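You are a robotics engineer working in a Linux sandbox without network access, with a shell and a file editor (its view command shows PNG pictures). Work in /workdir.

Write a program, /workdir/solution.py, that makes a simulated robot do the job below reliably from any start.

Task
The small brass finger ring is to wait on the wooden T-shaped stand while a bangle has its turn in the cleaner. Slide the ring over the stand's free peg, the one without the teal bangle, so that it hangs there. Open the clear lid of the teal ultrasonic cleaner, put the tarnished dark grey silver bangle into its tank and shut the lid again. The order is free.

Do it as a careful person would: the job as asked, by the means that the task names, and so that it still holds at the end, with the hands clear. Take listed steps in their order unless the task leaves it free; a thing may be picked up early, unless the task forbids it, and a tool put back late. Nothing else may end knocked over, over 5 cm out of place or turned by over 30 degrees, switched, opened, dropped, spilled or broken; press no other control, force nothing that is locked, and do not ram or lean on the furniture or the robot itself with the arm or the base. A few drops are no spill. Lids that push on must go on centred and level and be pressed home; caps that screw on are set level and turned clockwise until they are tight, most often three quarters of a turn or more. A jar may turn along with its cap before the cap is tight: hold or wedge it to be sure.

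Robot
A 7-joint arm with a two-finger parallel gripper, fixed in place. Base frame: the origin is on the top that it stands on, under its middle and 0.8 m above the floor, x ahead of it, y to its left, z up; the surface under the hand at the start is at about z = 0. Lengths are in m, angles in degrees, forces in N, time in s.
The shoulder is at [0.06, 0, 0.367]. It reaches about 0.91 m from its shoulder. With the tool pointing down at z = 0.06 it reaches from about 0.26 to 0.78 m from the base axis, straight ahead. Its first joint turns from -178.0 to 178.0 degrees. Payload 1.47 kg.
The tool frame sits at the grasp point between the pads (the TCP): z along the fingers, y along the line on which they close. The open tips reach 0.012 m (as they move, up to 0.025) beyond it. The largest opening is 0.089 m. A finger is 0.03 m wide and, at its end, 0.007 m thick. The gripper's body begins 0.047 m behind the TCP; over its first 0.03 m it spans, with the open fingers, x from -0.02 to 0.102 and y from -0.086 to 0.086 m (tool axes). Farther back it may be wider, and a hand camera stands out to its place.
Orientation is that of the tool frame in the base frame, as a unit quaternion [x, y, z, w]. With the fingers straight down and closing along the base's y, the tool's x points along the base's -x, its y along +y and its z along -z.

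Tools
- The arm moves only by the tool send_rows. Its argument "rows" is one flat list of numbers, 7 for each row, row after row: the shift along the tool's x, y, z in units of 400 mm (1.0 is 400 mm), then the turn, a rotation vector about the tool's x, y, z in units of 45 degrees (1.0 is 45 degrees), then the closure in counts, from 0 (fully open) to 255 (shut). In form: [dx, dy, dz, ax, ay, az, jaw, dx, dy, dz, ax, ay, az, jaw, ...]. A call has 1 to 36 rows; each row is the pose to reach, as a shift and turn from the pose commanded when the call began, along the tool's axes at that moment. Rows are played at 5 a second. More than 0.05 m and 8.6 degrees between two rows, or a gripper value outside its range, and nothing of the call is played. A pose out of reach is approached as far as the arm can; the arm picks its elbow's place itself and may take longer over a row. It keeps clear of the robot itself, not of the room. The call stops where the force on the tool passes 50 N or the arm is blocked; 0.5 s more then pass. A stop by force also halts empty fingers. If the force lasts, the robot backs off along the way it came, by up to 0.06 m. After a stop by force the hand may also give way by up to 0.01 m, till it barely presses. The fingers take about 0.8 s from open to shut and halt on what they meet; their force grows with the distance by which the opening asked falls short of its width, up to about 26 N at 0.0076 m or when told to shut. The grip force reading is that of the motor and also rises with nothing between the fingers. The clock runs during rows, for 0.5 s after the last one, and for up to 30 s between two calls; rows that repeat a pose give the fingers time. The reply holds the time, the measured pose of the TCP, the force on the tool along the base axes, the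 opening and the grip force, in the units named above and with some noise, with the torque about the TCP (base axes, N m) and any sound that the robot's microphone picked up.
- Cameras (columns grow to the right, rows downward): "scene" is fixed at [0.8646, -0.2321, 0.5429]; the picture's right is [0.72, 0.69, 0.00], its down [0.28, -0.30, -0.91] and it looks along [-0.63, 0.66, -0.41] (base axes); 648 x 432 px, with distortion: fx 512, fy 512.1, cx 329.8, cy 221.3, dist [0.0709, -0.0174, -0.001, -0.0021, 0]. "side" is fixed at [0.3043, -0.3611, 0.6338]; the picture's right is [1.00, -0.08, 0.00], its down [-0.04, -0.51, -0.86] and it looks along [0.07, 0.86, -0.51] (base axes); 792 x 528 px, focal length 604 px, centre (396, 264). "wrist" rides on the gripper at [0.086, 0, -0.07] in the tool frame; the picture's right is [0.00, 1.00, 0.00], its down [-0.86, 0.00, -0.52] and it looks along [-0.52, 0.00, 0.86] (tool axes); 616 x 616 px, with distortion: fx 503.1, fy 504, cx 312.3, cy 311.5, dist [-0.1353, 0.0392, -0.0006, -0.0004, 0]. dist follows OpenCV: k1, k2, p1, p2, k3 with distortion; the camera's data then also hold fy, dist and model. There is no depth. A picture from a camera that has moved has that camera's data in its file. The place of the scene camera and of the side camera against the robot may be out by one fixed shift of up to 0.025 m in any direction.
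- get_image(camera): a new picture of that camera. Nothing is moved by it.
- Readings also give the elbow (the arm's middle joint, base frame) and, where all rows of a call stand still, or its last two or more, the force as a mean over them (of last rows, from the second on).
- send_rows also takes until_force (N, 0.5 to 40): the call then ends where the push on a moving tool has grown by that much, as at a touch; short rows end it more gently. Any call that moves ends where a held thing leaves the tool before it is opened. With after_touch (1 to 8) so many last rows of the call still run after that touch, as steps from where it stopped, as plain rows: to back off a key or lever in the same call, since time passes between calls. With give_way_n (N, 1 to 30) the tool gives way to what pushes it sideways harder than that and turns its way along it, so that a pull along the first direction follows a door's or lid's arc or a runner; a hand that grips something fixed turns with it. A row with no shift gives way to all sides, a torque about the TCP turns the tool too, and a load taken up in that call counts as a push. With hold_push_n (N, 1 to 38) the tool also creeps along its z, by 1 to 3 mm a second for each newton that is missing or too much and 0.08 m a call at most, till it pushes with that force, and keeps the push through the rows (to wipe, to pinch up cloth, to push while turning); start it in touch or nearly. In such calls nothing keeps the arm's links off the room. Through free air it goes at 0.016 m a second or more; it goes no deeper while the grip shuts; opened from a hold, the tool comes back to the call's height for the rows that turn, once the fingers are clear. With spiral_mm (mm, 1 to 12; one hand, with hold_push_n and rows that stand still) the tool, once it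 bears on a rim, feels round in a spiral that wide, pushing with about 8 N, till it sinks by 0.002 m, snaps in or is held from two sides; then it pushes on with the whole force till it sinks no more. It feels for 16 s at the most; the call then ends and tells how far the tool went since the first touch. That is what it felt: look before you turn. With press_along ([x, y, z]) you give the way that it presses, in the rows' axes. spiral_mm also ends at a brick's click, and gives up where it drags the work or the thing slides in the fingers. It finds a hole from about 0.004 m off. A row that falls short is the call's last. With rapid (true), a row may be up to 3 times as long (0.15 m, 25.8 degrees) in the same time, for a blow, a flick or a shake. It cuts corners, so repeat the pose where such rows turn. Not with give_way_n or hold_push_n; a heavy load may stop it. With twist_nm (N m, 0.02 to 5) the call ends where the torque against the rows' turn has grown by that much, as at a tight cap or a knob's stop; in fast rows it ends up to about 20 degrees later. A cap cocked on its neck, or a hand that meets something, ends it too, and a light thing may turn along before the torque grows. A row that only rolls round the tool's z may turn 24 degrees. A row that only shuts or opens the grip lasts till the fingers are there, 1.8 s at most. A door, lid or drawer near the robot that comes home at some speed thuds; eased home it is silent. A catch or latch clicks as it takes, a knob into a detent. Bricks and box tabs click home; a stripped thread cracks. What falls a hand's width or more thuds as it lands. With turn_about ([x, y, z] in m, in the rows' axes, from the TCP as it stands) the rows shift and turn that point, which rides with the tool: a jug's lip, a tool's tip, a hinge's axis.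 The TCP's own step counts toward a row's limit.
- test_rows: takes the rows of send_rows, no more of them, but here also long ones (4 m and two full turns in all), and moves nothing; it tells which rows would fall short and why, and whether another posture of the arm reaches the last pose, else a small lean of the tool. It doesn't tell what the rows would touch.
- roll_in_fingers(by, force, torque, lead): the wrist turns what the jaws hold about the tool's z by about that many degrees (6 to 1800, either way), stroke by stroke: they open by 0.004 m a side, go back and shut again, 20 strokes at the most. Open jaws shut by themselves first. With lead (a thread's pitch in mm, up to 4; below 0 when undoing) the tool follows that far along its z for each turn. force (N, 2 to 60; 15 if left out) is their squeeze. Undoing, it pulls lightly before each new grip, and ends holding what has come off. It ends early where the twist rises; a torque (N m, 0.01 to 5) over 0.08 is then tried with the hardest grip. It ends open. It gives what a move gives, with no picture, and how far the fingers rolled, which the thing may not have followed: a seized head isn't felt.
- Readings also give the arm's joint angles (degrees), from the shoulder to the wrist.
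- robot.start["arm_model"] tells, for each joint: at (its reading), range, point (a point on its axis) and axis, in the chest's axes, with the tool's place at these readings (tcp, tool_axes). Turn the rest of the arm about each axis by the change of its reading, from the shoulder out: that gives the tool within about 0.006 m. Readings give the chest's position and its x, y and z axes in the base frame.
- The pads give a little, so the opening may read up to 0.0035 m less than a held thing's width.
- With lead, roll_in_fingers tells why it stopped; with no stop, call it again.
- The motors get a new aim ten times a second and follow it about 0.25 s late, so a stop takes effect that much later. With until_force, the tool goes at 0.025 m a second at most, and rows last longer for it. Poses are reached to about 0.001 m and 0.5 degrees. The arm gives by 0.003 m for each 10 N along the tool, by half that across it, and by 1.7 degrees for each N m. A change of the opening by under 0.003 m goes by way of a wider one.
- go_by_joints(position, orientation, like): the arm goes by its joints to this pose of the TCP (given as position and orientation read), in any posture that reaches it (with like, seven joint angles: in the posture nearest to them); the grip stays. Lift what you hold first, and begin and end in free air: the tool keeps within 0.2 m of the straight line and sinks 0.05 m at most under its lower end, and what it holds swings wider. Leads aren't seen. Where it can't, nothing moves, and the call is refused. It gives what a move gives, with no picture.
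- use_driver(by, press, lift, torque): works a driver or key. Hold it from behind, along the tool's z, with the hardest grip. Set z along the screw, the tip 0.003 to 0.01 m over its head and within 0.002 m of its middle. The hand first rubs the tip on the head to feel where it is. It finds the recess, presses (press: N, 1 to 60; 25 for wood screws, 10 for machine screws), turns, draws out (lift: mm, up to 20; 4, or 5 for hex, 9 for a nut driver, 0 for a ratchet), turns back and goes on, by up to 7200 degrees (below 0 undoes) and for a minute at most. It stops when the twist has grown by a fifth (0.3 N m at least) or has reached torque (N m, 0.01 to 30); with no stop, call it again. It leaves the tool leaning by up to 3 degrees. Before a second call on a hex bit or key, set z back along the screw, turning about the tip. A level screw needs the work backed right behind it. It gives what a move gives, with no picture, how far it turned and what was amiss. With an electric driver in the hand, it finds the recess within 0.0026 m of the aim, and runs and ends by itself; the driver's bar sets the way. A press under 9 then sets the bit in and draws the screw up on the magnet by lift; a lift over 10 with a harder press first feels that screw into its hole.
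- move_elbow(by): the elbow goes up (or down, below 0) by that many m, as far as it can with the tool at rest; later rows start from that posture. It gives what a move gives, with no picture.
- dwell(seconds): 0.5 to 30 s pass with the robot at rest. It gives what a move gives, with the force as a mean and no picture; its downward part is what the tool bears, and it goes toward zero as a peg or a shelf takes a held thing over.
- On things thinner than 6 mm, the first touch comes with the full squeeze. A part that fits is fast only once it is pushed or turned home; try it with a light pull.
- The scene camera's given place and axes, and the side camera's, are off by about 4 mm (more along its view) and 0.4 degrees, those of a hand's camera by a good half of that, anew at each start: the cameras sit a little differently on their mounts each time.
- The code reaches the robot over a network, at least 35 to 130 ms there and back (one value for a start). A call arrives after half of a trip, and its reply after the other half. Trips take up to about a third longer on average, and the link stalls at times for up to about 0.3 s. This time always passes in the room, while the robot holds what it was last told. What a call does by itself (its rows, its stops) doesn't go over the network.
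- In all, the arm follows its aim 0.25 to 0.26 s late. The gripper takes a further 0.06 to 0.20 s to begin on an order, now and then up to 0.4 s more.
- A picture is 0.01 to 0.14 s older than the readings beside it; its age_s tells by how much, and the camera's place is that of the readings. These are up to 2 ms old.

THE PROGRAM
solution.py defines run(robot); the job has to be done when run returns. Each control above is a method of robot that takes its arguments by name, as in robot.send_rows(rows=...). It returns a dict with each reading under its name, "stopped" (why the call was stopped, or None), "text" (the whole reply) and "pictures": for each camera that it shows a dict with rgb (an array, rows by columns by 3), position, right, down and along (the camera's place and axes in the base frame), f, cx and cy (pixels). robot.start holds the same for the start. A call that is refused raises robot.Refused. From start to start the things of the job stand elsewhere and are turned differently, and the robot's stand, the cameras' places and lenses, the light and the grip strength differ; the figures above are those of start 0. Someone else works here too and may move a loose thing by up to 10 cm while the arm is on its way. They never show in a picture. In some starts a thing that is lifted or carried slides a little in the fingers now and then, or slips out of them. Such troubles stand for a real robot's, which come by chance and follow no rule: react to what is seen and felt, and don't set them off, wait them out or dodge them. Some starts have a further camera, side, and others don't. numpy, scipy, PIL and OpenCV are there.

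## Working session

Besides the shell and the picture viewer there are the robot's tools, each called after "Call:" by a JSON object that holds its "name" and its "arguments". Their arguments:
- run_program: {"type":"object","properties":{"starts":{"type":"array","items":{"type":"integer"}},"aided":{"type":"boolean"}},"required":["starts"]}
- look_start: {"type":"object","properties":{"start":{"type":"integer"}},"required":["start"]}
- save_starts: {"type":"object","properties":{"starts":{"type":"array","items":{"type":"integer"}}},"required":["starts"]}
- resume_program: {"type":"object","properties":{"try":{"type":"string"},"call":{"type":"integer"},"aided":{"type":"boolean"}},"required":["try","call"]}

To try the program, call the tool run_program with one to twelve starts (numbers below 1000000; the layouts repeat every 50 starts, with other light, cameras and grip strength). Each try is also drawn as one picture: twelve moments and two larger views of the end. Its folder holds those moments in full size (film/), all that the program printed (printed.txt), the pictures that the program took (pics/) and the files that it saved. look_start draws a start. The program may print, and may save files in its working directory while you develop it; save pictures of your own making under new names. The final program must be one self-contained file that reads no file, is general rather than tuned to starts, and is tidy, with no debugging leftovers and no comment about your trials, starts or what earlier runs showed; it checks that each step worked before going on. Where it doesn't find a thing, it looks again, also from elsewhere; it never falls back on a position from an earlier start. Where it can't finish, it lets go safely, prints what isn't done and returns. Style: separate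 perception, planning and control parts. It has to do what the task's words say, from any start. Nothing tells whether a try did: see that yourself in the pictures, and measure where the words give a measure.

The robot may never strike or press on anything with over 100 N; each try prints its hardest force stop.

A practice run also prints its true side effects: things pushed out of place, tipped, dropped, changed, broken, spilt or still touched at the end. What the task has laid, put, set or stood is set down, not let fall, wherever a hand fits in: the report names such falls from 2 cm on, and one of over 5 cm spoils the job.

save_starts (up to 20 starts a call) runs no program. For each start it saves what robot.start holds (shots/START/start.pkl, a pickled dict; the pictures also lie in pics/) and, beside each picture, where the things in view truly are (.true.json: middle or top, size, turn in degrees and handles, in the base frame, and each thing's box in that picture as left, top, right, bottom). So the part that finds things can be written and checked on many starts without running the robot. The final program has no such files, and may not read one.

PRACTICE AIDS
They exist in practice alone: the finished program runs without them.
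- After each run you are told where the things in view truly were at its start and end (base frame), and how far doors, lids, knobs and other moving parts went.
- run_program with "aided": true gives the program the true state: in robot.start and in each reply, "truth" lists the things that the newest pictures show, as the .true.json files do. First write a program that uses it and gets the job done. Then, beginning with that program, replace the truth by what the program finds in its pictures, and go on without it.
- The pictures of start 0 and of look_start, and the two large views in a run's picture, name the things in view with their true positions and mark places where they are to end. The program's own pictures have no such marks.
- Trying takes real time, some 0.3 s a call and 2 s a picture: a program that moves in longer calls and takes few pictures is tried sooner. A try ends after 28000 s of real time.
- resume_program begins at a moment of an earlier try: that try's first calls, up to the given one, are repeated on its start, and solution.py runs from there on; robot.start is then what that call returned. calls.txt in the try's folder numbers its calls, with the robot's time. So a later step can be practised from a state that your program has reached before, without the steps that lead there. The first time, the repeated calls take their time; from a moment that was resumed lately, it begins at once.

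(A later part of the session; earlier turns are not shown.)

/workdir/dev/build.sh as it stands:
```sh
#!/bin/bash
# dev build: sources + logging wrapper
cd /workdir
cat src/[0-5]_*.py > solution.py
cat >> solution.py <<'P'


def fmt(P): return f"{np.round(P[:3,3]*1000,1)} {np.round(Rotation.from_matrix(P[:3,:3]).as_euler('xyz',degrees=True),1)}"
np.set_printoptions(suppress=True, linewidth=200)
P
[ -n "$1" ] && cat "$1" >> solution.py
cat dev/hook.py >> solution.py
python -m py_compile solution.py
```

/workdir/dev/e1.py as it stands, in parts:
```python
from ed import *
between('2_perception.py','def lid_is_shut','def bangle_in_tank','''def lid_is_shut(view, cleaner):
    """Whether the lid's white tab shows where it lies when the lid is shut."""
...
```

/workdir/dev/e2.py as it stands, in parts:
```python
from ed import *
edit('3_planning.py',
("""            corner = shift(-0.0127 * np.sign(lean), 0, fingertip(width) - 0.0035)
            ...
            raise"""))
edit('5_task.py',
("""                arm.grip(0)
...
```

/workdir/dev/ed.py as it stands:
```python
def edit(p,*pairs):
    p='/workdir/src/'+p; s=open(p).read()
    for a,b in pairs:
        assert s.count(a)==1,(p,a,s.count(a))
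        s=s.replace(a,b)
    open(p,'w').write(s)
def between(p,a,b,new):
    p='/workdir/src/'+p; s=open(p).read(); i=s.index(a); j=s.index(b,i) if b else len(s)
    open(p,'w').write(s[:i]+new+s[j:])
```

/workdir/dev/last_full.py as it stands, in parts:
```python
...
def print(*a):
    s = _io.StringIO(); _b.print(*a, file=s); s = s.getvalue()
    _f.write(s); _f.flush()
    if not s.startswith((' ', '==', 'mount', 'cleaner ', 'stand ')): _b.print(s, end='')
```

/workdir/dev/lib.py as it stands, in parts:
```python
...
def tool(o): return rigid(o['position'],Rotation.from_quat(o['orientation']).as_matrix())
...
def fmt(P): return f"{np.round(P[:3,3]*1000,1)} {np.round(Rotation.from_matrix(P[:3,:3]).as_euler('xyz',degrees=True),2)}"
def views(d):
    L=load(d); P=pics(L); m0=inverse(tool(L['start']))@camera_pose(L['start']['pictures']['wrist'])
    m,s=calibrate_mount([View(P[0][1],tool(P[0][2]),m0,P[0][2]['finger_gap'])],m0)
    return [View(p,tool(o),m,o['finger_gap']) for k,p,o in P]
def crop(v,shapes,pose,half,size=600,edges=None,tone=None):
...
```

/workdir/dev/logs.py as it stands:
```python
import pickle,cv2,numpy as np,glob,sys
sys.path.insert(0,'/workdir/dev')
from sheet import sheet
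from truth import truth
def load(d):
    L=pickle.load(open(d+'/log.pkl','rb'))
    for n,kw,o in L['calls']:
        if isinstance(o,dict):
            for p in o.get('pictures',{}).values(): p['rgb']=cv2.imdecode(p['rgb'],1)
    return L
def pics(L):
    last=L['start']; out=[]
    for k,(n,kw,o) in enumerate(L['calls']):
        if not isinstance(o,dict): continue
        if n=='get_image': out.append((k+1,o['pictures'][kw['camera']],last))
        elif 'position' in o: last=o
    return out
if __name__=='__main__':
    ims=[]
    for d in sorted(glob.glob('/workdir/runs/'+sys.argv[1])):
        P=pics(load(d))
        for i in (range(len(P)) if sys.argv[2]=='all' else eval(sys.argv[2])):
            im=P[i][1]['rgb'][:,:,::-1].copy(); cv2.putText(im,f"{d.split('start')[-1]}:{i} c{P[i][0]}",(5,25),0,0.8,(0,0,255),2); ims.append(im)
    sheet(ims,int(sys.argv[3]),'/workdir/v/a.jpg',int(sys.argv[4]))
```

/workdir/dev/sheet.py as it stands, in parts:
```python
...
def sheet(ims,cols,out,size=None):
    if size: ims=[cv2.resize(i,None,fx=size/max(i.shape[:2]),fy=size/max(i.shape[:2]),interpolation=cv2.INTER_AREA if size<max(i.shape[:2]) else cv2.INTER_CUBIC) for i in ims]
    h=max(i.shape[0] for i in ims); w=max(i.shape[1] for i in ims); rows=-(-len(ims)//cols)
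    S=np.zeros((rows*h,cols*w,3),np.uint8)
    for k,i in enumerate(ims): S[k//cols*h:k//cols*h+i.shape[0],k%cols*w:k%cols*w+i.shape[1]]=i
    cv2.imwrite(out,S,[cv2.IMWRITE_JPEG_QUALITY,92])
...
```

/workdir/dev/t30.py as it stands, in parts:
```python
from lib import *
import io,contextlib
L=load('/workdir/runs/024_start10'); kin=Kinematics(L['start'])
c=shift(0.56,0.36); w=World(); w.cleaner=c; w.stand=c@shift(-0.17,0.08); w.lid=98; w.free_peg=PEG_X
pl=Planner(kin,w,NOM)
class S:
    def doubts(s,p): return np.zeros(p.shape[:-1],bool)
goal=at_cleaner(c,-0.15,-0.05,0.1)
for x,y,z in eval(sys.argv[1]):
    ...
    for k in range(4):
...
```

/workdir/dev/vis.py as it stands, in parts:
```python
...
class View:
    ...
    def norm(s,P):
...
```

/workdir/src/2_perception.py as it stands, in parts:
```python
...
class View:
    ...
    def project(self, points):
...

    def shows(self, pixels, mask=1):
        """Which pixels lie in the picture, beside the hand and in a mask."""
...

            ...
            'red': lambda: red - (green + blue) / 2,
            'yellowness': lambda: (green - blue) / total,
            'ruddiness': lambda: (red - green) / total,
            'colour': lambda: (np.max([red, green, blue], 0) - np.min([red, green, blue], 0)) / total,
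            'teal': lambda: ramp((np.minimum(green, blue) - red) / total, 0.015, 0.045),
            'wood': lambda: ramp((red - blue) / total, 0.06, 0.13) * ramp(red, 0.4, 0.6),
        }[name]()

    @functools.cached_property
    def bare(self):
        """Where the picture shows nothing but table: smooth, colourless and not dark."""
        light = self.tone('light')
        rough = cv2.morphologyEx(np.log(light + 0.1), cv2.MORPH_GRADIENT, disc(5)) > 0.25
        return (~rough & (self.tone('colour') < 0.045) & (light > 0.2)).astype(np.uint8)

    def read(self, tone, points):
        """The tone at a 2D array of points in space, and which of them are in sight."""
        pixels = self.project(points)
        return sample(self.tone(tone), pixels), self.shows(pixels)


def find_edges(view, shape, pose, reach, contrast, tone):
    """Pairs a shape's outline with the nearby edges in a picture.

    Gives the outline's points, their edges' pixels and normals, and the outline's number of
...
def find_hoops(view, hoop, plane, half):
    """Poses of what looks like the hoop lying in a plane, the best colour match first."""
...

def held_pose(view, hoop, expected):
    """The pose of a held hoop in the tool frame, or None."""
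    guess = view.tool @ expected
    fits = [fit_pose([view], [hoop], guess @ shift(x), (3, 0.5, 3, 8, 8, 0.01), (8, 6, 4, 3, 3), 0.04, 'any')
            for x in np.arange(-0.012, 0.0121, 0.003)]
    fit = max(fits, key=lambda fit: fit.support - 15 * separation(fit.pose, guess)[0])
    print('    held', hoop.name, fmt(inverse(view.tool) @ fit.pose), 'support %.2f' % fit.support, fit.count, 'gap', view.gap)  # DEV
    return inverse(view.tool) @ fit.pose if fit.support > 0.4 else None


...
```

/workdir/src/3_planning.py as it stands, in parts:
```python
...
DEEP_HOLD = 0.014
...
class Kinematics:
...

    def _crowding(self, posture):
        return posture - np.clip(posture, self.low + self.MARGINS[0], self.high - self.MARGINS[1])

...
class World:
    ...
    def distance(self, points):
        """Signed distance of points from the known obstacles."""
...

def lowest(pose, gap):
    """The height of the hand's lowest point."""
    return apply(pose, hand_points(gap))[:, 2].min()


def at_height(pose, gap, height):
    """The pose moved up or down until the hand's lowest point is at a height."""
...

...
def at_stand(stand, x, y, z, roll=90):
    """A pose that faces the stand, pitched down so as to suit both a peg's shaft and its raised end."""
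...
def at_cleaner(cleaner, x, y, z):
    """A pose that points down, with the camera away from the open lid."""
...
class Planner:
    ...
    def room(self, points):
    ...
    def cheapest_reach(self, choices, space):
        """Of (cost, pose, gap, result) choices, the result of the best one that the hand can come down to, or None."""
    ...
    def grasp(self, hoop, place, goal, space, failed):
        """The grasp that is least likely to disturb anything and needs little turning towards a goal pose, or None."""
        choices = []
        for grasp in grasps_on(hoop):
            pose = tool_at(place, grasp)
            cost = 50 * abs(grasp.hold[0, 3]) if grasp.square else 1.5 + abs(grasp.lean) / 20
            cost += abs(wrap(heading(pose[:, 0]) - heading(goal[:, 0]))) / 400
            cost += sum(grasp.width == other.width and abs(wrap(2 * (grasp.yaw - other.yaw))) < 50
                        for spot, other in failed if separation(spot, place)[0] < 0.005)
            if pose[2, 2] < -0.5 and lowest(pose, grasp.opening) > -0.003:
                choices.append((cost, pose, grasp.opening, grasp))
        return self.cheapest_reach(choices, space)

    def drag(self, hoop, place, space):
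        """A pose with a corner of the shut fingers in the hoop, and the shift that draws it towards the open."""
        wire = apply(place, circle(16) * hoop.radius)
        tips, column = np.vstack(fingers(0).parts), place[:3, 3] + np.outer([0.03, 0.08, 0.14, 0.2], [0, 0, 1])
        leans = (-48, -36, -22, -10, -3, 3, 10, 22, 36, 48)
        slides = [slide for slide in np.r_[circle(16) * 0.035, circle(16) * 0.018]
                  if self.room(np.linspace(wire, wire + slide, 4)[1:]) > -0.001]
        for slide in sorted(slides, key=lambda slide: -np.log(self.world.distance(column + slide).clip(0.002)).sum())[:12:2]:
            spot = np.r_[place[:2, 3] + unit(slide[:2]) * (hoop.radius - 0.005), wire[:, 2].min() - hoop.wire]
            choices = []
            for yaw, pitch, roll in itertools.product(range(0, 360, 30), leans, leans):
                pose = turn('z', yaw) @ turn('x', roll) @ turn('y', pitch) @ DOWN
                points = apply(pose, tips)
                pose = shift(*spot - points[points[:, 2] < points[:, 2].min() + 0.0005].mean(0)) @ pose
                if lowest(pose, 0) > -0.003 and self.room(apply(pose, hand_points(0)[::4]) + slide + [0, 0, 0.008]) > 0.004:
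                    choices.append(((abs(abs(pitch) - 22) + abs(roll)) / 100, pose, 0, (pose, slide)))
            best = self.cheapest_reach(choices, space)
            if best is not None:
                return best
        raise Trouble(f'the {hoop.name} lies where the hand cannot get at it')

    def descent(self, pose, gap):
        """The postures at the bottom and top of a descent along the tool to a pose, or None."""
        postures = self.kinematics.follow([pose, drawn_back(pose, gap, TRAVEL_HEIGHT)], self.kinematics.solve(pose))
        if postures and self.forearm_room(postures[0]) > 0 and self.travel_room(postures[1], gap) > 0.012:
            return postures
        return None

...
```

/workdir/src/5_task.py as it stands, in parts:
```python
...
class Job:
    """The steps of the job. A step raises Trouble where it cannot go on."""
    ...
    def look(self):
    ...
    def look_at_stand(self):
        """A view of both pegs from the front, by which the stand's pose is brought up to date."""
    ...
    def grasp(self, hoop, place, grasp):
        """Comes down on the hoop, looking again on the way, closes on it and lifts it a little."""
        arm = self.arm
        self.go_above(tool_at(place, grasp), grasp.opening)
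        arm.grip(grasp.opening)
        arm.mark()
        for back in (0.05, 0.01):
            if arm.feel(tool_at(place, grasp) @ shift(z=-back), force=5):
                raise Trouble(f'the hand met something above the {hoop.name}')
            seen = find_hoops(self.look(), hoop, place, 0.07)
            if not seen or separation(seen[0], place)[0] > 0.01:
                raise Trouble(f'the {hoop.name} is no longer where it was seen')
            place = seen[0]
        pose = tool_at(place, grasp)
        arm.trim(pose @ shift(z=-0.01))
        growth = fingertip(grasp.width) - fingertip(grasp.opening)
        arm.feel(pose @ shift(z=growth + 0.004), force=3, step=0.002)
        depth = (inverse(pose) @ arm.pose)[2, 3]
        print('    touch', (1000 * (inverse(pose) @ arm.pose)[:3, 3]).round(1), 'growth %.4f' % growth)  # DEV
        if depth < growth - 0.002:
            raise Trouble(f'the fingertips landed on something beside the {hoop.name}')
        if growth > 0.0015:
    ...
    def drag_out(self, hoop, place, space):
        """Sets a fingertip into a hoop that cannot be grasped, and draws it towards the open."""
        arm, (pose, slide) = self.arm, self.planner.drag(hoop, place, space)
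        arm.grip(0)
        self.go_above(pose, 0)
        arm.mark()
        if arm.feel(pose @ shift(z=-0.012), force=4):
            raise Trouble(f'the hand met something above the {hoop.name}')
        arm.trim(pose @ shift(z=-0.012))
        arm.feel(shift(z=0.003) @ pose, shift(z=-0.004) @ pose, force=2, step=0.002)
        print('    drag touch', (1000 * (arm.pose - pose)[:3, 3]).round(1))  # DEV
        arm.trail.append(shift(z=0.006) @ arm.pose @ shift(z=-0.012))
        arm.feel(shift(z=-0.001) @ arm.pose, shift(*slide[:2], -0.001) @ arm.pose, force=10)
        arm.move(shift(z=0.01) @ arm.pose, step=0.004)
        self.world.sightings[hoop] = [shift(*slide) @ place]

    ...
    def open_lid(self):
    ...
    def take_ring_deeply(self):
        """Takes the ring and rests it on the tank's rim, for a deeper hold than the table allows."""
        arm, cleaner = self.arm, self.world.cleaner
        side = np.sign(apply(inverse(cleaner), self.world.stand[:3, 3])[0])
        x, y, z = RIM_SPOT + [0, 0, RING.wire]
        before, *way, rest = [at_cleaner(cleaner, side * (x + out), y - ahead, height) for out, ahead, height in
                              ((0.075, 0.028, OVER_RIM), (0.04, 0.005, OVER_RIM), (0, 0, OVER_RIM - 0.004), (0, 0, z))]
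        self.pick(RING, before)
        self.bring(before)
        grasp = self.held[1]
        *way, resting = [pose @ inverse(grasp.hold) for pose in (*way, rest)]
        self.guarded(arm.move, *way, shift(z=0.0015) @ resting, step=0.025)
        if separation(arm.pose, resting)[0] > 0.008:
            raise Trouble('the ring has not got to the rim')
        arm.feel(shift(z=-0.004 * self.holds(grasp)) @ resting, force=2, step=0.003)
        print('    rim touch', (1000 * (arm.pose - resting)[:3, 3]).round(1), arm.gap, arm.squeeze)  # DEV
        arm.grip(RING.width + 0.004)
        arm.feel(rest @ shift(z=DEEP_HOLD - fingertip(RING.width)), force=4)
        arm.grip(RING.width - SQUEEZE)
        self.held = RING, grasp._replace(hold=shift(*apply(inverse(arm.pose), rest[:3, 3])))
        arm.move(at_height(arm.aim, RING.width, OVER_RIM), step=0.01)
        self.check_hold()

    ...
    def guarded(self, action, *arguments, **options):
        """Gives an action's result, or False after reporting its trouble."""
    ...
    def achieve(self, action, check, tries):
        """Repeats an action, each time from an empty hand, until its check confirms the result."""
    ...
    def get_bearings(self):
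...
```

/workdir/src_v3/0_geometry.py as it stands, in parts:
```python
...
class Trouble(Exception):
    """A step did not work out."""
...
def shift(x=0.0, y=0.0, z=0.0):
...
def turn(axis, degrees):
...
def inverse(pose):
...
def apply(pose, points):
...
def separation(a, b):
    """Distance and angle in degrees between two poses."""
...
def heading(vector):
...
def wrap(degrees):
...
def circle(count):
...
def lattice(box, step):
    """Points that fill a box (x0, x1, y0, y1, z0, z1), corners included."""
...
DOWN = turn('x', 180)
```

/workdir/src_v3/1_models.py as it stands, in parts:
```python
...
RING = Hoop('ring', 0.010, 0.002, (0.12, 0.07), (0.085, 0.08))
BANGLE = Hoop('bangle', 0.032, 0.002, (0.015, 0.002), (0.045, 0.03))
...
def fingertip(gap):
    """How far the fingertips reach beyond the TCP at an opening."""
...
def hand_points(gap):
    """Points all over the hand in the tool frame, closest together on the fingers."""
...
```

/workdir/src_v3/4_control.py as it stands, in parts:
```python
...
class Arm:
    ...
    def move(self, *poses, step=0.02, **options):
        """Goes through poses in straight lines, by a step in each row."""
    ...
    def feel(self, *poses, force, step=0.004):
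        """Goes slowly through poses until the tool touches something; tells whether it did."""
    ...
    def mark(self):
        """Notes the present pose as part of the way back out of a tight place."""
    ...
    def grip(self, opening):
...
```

```bash
cd /workdir && sed -n '/left it/,$p' runs/026_start3/dev.txt | grep -v "travel\|trim\|teal\|stand \|hanging" | cut -c1-170; echo; sed -n '/left it/,$p' runs/026_start8/dev.txt | grep -v "travel\|trim\|teal" | cut -c1-170
```

```text
left it at [-46.7  -7.6  65.8] [179.9  -0.2   0.1]
== hang_ring
    ring [0.461  0.3523 0.002 ] strength 1.48 support 0.47 96 [0.09  0.049] mismatch 0.44
    ring [0.4625 0.3521 0.0369] strength 1.67 support 1.00 96 [0.128 0.068] mismatch 0.10
    ring [0.4626 0.351  0.002 ] strength 1.46 support 0.47 96 [0.093 0.052] mismatch 0.39
    ring [0.4625 0.3521 0.0369] strength 1.67 support 1.00 96 [0.128 0.068] mismatch 0.10
    ring [0.4466 0.3696 0.002 ] strength 1.50 support 0.52 96 [0.091 0.052] mismatch 0.42
    ring [0.4637 0.3521 0.0369] strength 1.67 support 0.95 96 [0.119 0.063] mismatch 0.09
    reach None cost inf
    reach ('[479.8 355.3  59.6] [-177.    -3.    -0.2]', array([0.034, 0.007, 0.   ])) cost 0.68
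    drag touch [0.4 0.1 5.3]
    ring [0.46   0.3544 0.002 ] strength 1.42 support 0.49 96 [0.101 0.058] mismatch 0.26
    ring [0.4635 0.3559 0.0369] strength 1.61 support 1.00 96 [0.121 0.069] mismatch 0.02
    ring [0.4596 0.3543 0.002 ] strength 1.47 support 0.47 96 [0.102 0.059] mismatch 0.25
    ring [0.4635 0.3559 0.0369] strength 1.61 support 1.00 96 [0.121 0.069] mismatch 0.02
    ring [0.447  0.3712 0.002 ] strength 1.50 support 0.51 96 [0.097 0.055] mismatch 0.32
    ring [0.4634 0.3546 0.0369] strength 1.69 support 0.95 96 [0.122 0.064] mismatch 0.08
    reach None cost inf
    reach ('[480.7 352.6  59.6] [177.   -3.    0.2]', array([ 0.034, -0.007,  0.   ])) cost 0.72
    drag touch [0.5 0.8 5.4]
    ring [0.4633 0.3538 0.002 ] strength 1.47 support 0.50 96 [0.102 0.06 ] mismatch 0.25
    ring [0.4677 0.3539 0.0369] strength 1.62 support 1.00 96 [0.122 0.069] mismatch 0.03
    ring [0.4648 0.3532 0.002 ] strength 1.46 support 0.49 96 [0.101 0.059] mismatch 0.27
    ring [0.4677 0.3539 0.0369] strength 1.62 support 1.00 96 [0.122 0.069] mismatch 0.03
    ring [0.4507 0.3711 0.002 ] strength 1.48 support 0.51 96 [0.089 0.05 ] mismatch 0.45
    ring [0.4681 0.3529 0.0369] strength 1.71 support 0.92 96 [0.12  0.063] mismatch 0.09
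    reach None cost inf
    reach ('[481.9 355.1  60.9] [-177.   -10.    -0.5]', array([ 0.018, -0.004,  0.   ])) cost 0.66
    drag touch [-0.4  0.6  5.3]
    ring [0.4661 0.3499 0.002 ] strength 1.50 support 0.48 96 [0.1   0.059] mismatch 0.27
    ring [0.4685 0.351  0.0369] strength 1.61 support 1.00 96 [0.119 0.068] mismatch 0.03
    ring [0.4665 0.3498 0.002 ] strength 1.45 support 0.48 96 [0.099 0.059] mismatch 0.28
    ring [0.4685 0.351  0.0369] strength 1.61 support 1.00 96 [0.119 0.068] mismatch 0.03
    ring [0.4525 0.3672 0.002 ] strength 1.45 support 0.49 96 [0.094 0.052] mismatch 0.38
    ring [0.4688 0.3504 0.0369] strength 1.62 support 0.91 96 [0.119 0.061] mismatch 0.12
    reach None cost inf
    reach ('[464.2 349.7  60.9] [177.   10.   -0.5]', array([0.018, 0.004, 0.   ])) cost 0.62
    drag touch [0.7 0.3 5.2]
    ring [0.4781 0.3519 0.002 ] strength 1.48 support 0.49 96 [0.101 0.058] mismatch 0.27
    ring [0.4792 0.3533 0.0369] strength 1.56 support 1.00 96 [0.12  0.067] mismatch 0.04
    ring [0.4782 0.3519 0.002 ] strength 1.46 support 0.48 96 [0.101 0.058] mismatch 0.27
    ring [0.4792 0.3533 0.0369] strength 1.56 support 1.00 96 [0.12  0.067] mismatch 0.04
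    ring [0.4634 0.3696 0.002 ] strength 1.49 support 0.47 96 [0.099 0.054] mismatch 0.32
    ring [0.4795 0.3526 0.0369] strength 1.69 support 0.94 96 [0.123 0.063] mismatch 0.09
    reach None cost inf
    reach ('[483.2 356.4  62.2] [176.8  22.  -91.2]', array([ 0.018, -0.004,  0.   ])) cost 0.61
    drag touch [ 0.4 -1.8  5.6]
hang_ring: the ring cannot be taken level
    ring [0.4881 0.3514 0.002 ] strength 1.42 support 0.49 96 [0.097 0.057] mismatch 0.32
    ring [0.4884 0.3522 0.0369] strength 1.56 support 1.00 96 [0.119 0.066] mismatch 0.05
    ring [0.4878 0.3514 0.002 ] strength 1.41 support 0.46 96 [0.099 0.057] mismatch 0.29
    ring [0.4884 0.3522 0.0369] strength 1.56 support 1.00 96 [0.119 0.066] mismatch 0.05
    ring [0.4728 0.3684 0.002 ] strength 1.49 support 0.51 96 [0.091 0.05 ] mismatch 0.43
    ring [0.4885 0.3514 0.0369] strength 1.63 support 0.96 96 [0.117 0.06 ] mismatch 0.13
    reach None cost inf
    reach ('[492.4 357.2  62.2] [176.8  22.  -91.2]', array([0.018, 0.004, 0.   ])) cost 0.61
    drag touch [ 0.3 -0.8  5.6]
    ring [0.4984 0.3527 0.002 ] strength 1.53 support 0.50 96 [0.098 0.058] mismatch 0.30
    ring [0.5002 0.3533 0.0369] strength 1.59 support 1.00 96 [0.119 0.068] mismatch 0.03
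    ring [0.4987 0.3521 0.002 ] strength 1.48 support 0.50 96 [0.1  0.06] mismatch 0.27
    ring [0.5002 0.3533 0.0369] strength 1.59 support 1.00 96 [0.119 0.068] mismatch 0.03
    ring [0.4839 0.3704 0.002 ] strength 1.48 support 0.47 96 [0.089 0.049] mismatch 0.45
    ring [0.4997 0.3529 0.0369] strength 1.68 support 0.95 96 [0.119 0.06 ] mismatch 0.12
    reach (285, 0, 0.0325, 0.024, True) cost 0.52
    ring [0.4991 0.3528 0.0369] strength 1.64 support 0.62 96 [0.119 0.072] mismatch 0.03
    ring [0.4987 0.3532 0.0369] strength 0.93 support 0.44 96 [0.075 0.044] mismatch 0.62
hang_ring: the ring is no longer where it was seen
    ring [0.4987 0.3531 0.002 ] strength 1.47 support 0.49 96 [0.1   0.055] mismatch 0.30
    ring [0.4999 0.3532 0.0369] strength 1.57 support 1.00 96 [0.12  0.066] mismatch 0.05
    ring [0.5001 0.352  0.002 ] strength 1.49 support 0.49 96 [0.101 0.058] mismatch 0.26
    ring [0.4999 0.3532 0.0369] strength 1.57 support 1.00 96 [0.12  0.066] mismatch 0.05
    ring [0.4831 0.3714 0.002 ] strength 1.46 support 0.50 96 [0.086 0.045] mismatch 0.51
    ring [0.4998 0.3527 0.0369] strength 1.68 support 0.98 96 [0.12 0.06] mismatch 0.12
    reach (255, 0, 0.0325, 0.024, True) cost 0.63
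    ring [0.4999 0.3524 0.0369] strength 0.89 support 0.45 96 [0.055 0.056] mismatch 0.78
hang_ring: the ring is no longer where it was seen
result False

left it at [-110.8  -25.    76.9] [-179.8    0.3 -135.1]
== hang_ring
  stand [339.8 442.9   2.4] [0.5 1.5 0.1] support 0.96 468
    ring [0.3989 0.3356 0.002 ] strength 1.63 support 1.00 96 [0.128 0.065] mismatch 0.11
    ring [0.3989 0.3356 0.002 ] strength 1.61 support 1.00 96 [0.127 0.065] mismatch 0.11
    ring [0.4001 0.3332 0.002 ] strength 1.67 support 0.95 96 [0.129 0.067] mismatch 0.12
    reach None cost inf
    reach ('[381.7 336.9  24.7] [ 177.    -3.  -179.8]', array([-0.034, -0.007,  0.   ])) cost 0.72
    drag touch [0.6 0.2 4.2]
    ring [0.3965 0.3355 0.002 ] strength 1.60 support 1.00 96 [0.13  0.065] mismatch 0.13
    ring [0.3965 0.3355 0.002 ] strength 1.62 support 1.00 96 [0.129 0.065] mismatch 0.13
    ring [0.3977 0.3332 0.002 ] strength 1.65 support 0.94 96 [0.131 0.066] mismatch 0.14
    reach (210, 0, 0.0325, 0.024, True) cost 1.80
    ring [0.3972 0.3347 0.002 ] strength 1.98 support 0.97 96 [0.143 0.073] mismatch 0.27
    ring [0.3973 0.3348 0.002 ] strength 2.09 support 0.96 96 [0.149 0.075] mismatch 0.35
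    touch [-0.3  0.2  0. ] growth 0.0004
    gripped 0.0238 10.2 [ 0.4 -0.4 -0.2]
      low 0 (0.1, 0.9) 4 room 0.006 doubt 4
      low 0 (0, 0.5) 4 room -0.002 doubt 0
      low 0 (0.5, 1) 4 room 0.009 doubt 4
      low -360.0 (0.1, 0.9) 16 room -0.019 doubt 12
      low -360.0 (0, 0.5) 16 room -0.010 doubt 8
      low -360.0 (0.5, 1) 16 room -0.016 doubt 14
    rim touch [-0.3 -0.1  0.2] 0.0238 10.4
    straight 0.02488524081468517
    held ring [-11.8  -0.1  24.8] [ 0.6 -0.8 -0. ] support 0.82 84 gap 0.0239
  stand [339.5 443.    1.7] [0.3 1.5 0.2] tip [397.3 404.8 218.1] support 0.86 831
    held ring [-11.4   0.   24.5] [ 2.6 -1.3 -0. ] support 0.64 84 gap 0.0239
  ring on peg [ -0.3 -11.6  -3.6] support 0.97 389
  stand [339.9 442.8   2.3] [0.4 1.5 0.2] support 0.93 469
    hanging [ 52.4 -10.9 207. ] [92.   0.1 -6. ] support 0.67 96
result True
```

```bash
cd /workdir && grep -n "stop\]" runs/026_start*/dev.txt | cut -c1-200; python - <<'E'
import sys; sys.path.insert(0,'/workdir/dev')
from lib import *
L=load('/workdir/runs/026_start8')
for k,(n,kw,o) in list(enumerate(L['calls']))[57:135]:
    if n!='get_image' and (k<70 or k>112): print(k+1,n,{a:b for a,b in kw.items() if a not in('rows','position','orientation','like')},fmt(tool(o)),o['wrist_force'],o['finger_gap'],o['grip_force'],(o['stopped'] or '')[:50])
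V=views('/workdir/runs/026_start3')
ims=[]
for v in V:
    if v.gap<0.04 and v.gap>0.03 and v.tool[1,3]>0.3: ims.append(crop(v,[RING],shift(0.4995,0.353,0.038),110,500,4))
sheet(ims,3,'/workdir/v/a.jpg',500)
E
```

```text
runs/026_start8/dev.txt:33:   [stop] 60 send_rows stopped in row 25: the force on the tool passed its limit at 50 N (the readings are from after the stop); the commanded pose is now the measured one
58 send_rows {} [439.4 166.9 165.7] [-179.84   -0.    -89.92] [-1.0, 0.3, -0.4] 0.0236 9.1 
59 send_rows {} [400.9 334.1 164.7] [-179.96    0.11 -134.97] [0.1, -0.4, 0.2] 0.0236 8.8 
60 send_rows {'until_force': 3} [399.9 334.4  76.6] [-179.91    0.21 -135.23] [0.0, -0.2, 0.1] 0.0236 8.3 stopped in row 25: the force on the tool passed it
61 send_rows {} [399.1 334.2  76.6] [-179.76    0.27 -135.23] [-2.0, 0.4, 0.9] 0.0281 0.0 
62 send_rows {} [399.  333.4 165.5] [-179.91    0.21 -135.23] [-0.4, 0.2, -0.2] 0.0281 0.1 
63 send_rows {} [399.  333.3 165.4] [-179.91    0.21 -135.23] [0.9, 0.6, 0.2] 0.0886 0.0 
64 go_by_joints {} [370.  309.9 159.3] [168.67   5.71 -98.31] [0.7, -0.4, 0.7] 0.0886 0.1 
65 go_by_joints {} [341.9 301.7 165.7] [172.81  24.17 -61.39] [0.7, -0.8, 0.3] 0.0886 0.1 
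66 go_by_joints {} [323.  304.3 180. ] [-157.18   30.75  -15.44] [0.5, -0.1, 0.0] 0.0886 0.0 
67 go_by_joints {} [317.3 310.3 203.6] [-131.24    6.6    18.79] [0.4, 0.2, -0.3] 0.0886 0.1 
68 go_by_joints {} [325.5 314.7 231.1] [-126.75  -34.01   35.58] [0.1, -0.1, 0.6] 0.0886 0.1 
69 go_by_joints {} [347.  310.8 260.8] [-175.89  -70.55   86.3 ] [-1.4, -0.2, 1.0] 0.0886 0.1 
70 dwell {'seconds': 0.5} [346.6 310.9 261. ] [-175.61  -70.54   85.9 ] [0.2, -0.3, 0.6] 0.0886 0.0 
114 send_rows {} [386.9 329.8 164. ] [-179.64    0.02 -150.09] [0.6, -0.1, -0.4] 0.032 0.0 
115 send_rows {'until_force': 5} [386.5 329.8  75.1] [-179.64    0.02 -150.2 ] [-0.7, 0.2, -0.4] 0.032 0.0 
116 dwell {'seconds': 0.5} [386.5 329.9  75.4] [-179.64    0.02 -150.09] [-0.2, -0.1, 0.5] 0.032 0.1 
118 send_rows {'until_force': 5} [387.6 329.3  35.6] [-179.64    0.02 -150.09] [0.6, 0.2, -0.2] 0.032 0.2 
119 dwell {'seconds': 0.5} [387.4 329.2  35.4] [-179.64    0.02 -150.09] [0.2, 0.7, 0.1] 0.032 0.0 
121 send_rows {'until_force': 3} [388.  329.6  25. ] [-179.64    0.02 -150.09] [0.1, 1.1, 0.6] 0.032 0.1 stopped in row 8: the force on the tool changed by
122 send_rows {} [387.6 328.7  25.2] [-179.64    0.02 -150.09] [0.2, -0.6, 1.0] 0.0238 10.2 
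123 send_rows {} [387.8 328.3  59.6] [ 179.64   -0.02 -150.09] [0.1, -0.4, 0.4] 0.0238 9.8 
124 send_rows {} [387.8 328.8 164.4] [ 179.61   -0.13 -150.09] [1.2, -0.3, -0.9] 0.0238 10.2 
125 go_by_joints {} [389.5 314.2 191.4] [-176.63    1.99  160.  ] [-0.5, 0.3, 0.4] 0.0238 10.5 
126 go_by_joints {} [384.  308.3 230.9] [-179.66    4.71  110.15] [0.3, -0.8, 0.1] 0.0238 10.0 
127 go_by_joints {} [370.3 309.8 275.7] [179.69   1.51  60.67] [1.0, 0.4, 1.1] 0.0238 10.5 
128 go_by_joints {} [368.5 308.9 237.2] [178.78   0.46  10.44] [0.3, 0.4, 0.1] 0.0238 9.9 
129 go_by_joints {} [364.5 305.6 199.9] [179.38   0.02 -39.99] [0.4, -0.1, 0.0] 0.0238 10.2 
130 go_by_joints {} [356.9 298.1 164.5] [179.76  -0.08 -90.  ] [0.0, -0.6, -0.1] 0.0238 10.4 
131 send_rows {} [431.9 325.7 118.3] [-179.76    0.24  -90.  ] [-0.8, 0.2, -0.9] 0.0238 10.3 
132 send_rows {'until_force': 2} [432.1 326.  117.2] [-179.76    0.24  -90.  ] [0.5, -0.6, -0.1] 0.0238 10.4 stopped in row 2: the force on the tool changed by
133 send_rows {} [432.1 326.  117.2] [-179.76    0.24  -90.  ] [1.0, 0.5, 1.0] 0.0283 0.0 
134 send_rows {'until_force': 4} [432.5 326.3 117. ] [-179.76    0.24  -90.  ] [-0.4, 0.0, 0.5] 0.0283 0.1 stopped in row 2: the force on the tool changed by
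135 send_rows {} [432.5 326.2 117.3] [179.92  -0.08 -90.  ] [0.3, -0.2, 0.7] 0.0239 10.2 
```

View /workdir/v/a.jpg

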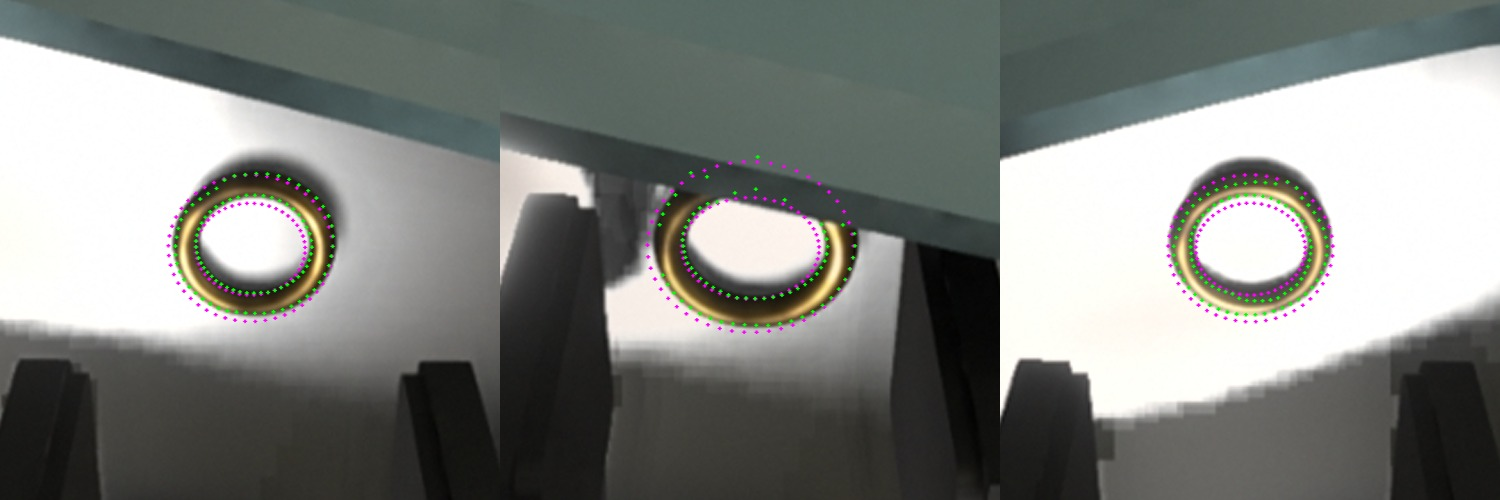

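```bash
cd /workdir && cat > /tmp/e.py <<'E'
import sys; sys.path.insert(0,'/workdir/dev')
from ed import *
between('3_planning.py','    def drag(self','    def descent(','''    def drag(self, hoop, place, space):
        """A pose in which the shut fingers hook the hoop, and the shift that draws it towards the open."""
        wire = apply(place, circle(16) * hoop.radius)
        column = place[:3, 3] + np.outer([0.03, 0.08, 0.14, 0.2], [0, 0, 1])
        slides = [slide for slide in np.r_[circle(16) * 0.038, circle(16) * 0.02]
                  if self.room(np.linspace(wire, wire + slide, 4)[1:]) > -0.001]
        for slide in sorted(slides, key=lambda slide: -np.log(self.world.distance(column + slide).clip(0.002)).sum())[:16:2]:
            floor = shift(*place[:2, 3], wire[:, 2].min() - hoop.wire) @ turn('z', heading(slide))
            choices = [(1 + pose[2, 2], pose, 0, (pose, slide)) for pose in floor @ hooks_in(hoop)
                       if lowest(pose, 0) > -0.003 and self.room(apply(pose, hand_points(0)[::4]) + slide + [0, 0, 0.008]) > 0.004]
            best = self.cheapest_reach(choices, space)
            if best is not None:
                return best
        raise Trouble(f'the {hoop.name} lies where the hand cannot get at it')

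''')
edit('3_planning.py',('''def lowest(pose, gap):''','''@functools.cache
def hooks_in(hoop):
    """Tool poses, over a hoop that lies on the xy plane, with a corner of the shut fingers set to draw it along x."""
    tip = lattice([-0.015, 0.015, -0.007, 0.007, fingertip(0) - 0.01, fingertip(0)], 0.001)
    poses = []
    for yaw, roll, pitch in itertools.product(range(0, 360, 20), range(-48, 49, 12), (-48, -34, -20, 20, 34, 48)):
        pose = turn('z', yaw) @ turn('x', roll) @ turn('y', pitch) @ DOWN
        points = apply(pose, tip)
        sunk, above = [points[points[:, 2] < points[:, 2].min() + height] for height in (0.0025, 0.005)]
        offset = np.array([hoop.radius - 0.004 - sunk[:, 0].max(), -np.mean(sunk[:, 1]), -sunk[:, 2].min()])
        if np.hypot(*(sunk + offset)[:, :2].T).max() < hoop.radius and above[:, 0].max() - sunk[:, 0].max() < 0.003:
            poses.append(shift(*offset) @ pose)
    return np.array(poses)


def lowest(pose, gap):'''),
("cost += abs(wrap(heading(pose[:, 0]) - heading(goal[:, 0]))) / 400","cost += abs(self.kinematics.wrist_angle(pose) - self.kinematics.wrist_angle(goal)) / 400"),
('''    def _crowding(self''','''    def wrist_angle(self, pose):
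        """About where the last joint stands in a pose that points down."""
        return wrap(heading(pose[:3, 3] - self.shoulder) - heading(pose[:, 0]))

    def _crowding(self'''))
edit('5_task.py',("arm.feel(shift(z=-0.001) @ arm.pose, shift(*slide[:2], -0.001) @ arm.pose, force=10)","arm.feel(shift(*slide) @ arm.pose, force=8)"),
('''            seen = find_hoops(self.look(), hoop, place, 0.07)
            if not seen or separation(seen[0], place)[0] > 0.01:
                raise Trouble(f'the {hoop.name} is no longer where it was seen')
            place = seen[0]
''','''            place = place_again(self.look(), hoop, place)
'''),
("        arm.feel(rest @ shift(z=DEEP_HOLD - fingertip(RING.width)), force=4)\n","        arm.feel(*[rest @ shift(z=depth - fingertip(RING.width)) for depth in (0, DEEP_HOLD)], force=4)\n"))
edit('2_perception.py',('''def held_pose(''','''def place_again(view, hoop, place):
    """The hoop's place refined by a close view; it stays as it was where the view is unclear."""
    seen = [pose for pose in find_hoops(view, hoop, place, 0.07) if separation(pose, place)[0] < 0.01]
    if not seen and view.shows(view.project(apply(place, circle(32) * hoop.radius)), view.bare).mean() > 0.5:
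        raise Trouble(f'the {hoop.name} is no longer where it was seen')
    return next(iter(seen), place)


def held_pose('''))
E
python /tmp/e.py
cd dev; timeout 560 python t30.py "[(-100,-22,2),(-100,10,2),(-112,22,2),(-40,-34,37),(-115,60,17)]" > /tmp/a.txt & cd /workdir/dev; timeout 560 python t30.py "[(-68,-76,2),(-45,-10,37),(-35,-22,37),(-100,-35,2),(-105,40,2)]" > /tmp/b.txt; wait; cat /tmp/a.txt /tmp/b.txt; python -c "
from lib import *
print(len(hooks_in(RING)),len(hooks_in(BANGLE)))"
```

```text
(-100, -22, 2) ['tilt 51 -> [-133.  -29.]', 'grasp lean 0'] 8s
(-100, 10, 2) ['tilt 47 -> [-128.   -9.]', 'grasp lean 22'] 6s
(-112, 22, 2) ['tilt 48 -> [-131.   -6.]', 'grasp lean 22'] 7s
(-40, -34, 37) ['X'] 19s
(-115, 60, 17) ['tilt 51 -> [-143.   41.]', 'grasp lean -40'] 6s
(-68, -76, 2) ['tilt 57 -> [-96. -95.]', 'grasp lean 0'] 6s
(-45, -10, 37) ['X'] 19s
(-35, -22, 37) ['X'] 20s
(-100, -35, 2) ['tilt 51 -> [-133.  -42.]', 'grasp lean 0'] 7s
(-105, 40, 2) ['X'] 3s
568 580
```

```bash
cd /workdir && cat > dev/x_drop.py <<'E'


_POS = eval(open('/workdir/dev/startpos.txt').read())
_SCN = eval(open('/workdir/dev/scn.txt').read())
def run(robot):
    n = min(_POS, key=lambda k: np.linalg.norm(np.subtract(_POS[k], robot.start['position'])))
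    where, x, y, z = _SCN[n]
    job = Job(robot); job.get_bearings(); job.open_lid(); job.look_at_stand()
    arm, w = job.arm, job.world
    job.take_ring_deeply()
    hold = inverse(job.held[1].hold)
    if where == 'stand':
        arm.move(at_stand(w.stand, w.free_peg, -0.085, 0.228) @ hold); arm.mark()
        arm.feel(at_stand(w.stand, x / 1000, y / 1000, z / 1000) @ hold, force=3)
    else:
        arm.move(at_height(arm.aim, 0.024, 0.115)); 
        arm.move(at_cleaner(w.cleaner, x / 1000, y / 1000, 0.13) @ hold)
    arm.grip(0.032)
    print('let go at', fmt(inverse(w.cleaner) @ arm.pose))
    job.guarded(job.check_hold)
    print('result', job.achieve(job.hang_ring, job.ring_hangs, 3))
E
echo "{3:('cleaner',-101,-15,0), 8:('stand',52,-50,220), 9:('stand',30,-25,185), 11:('cleaner',-86,-22,0)}" > dev/scn.txt; dev/build.sh dev/x_drop.py
```

```text
(no output)
```

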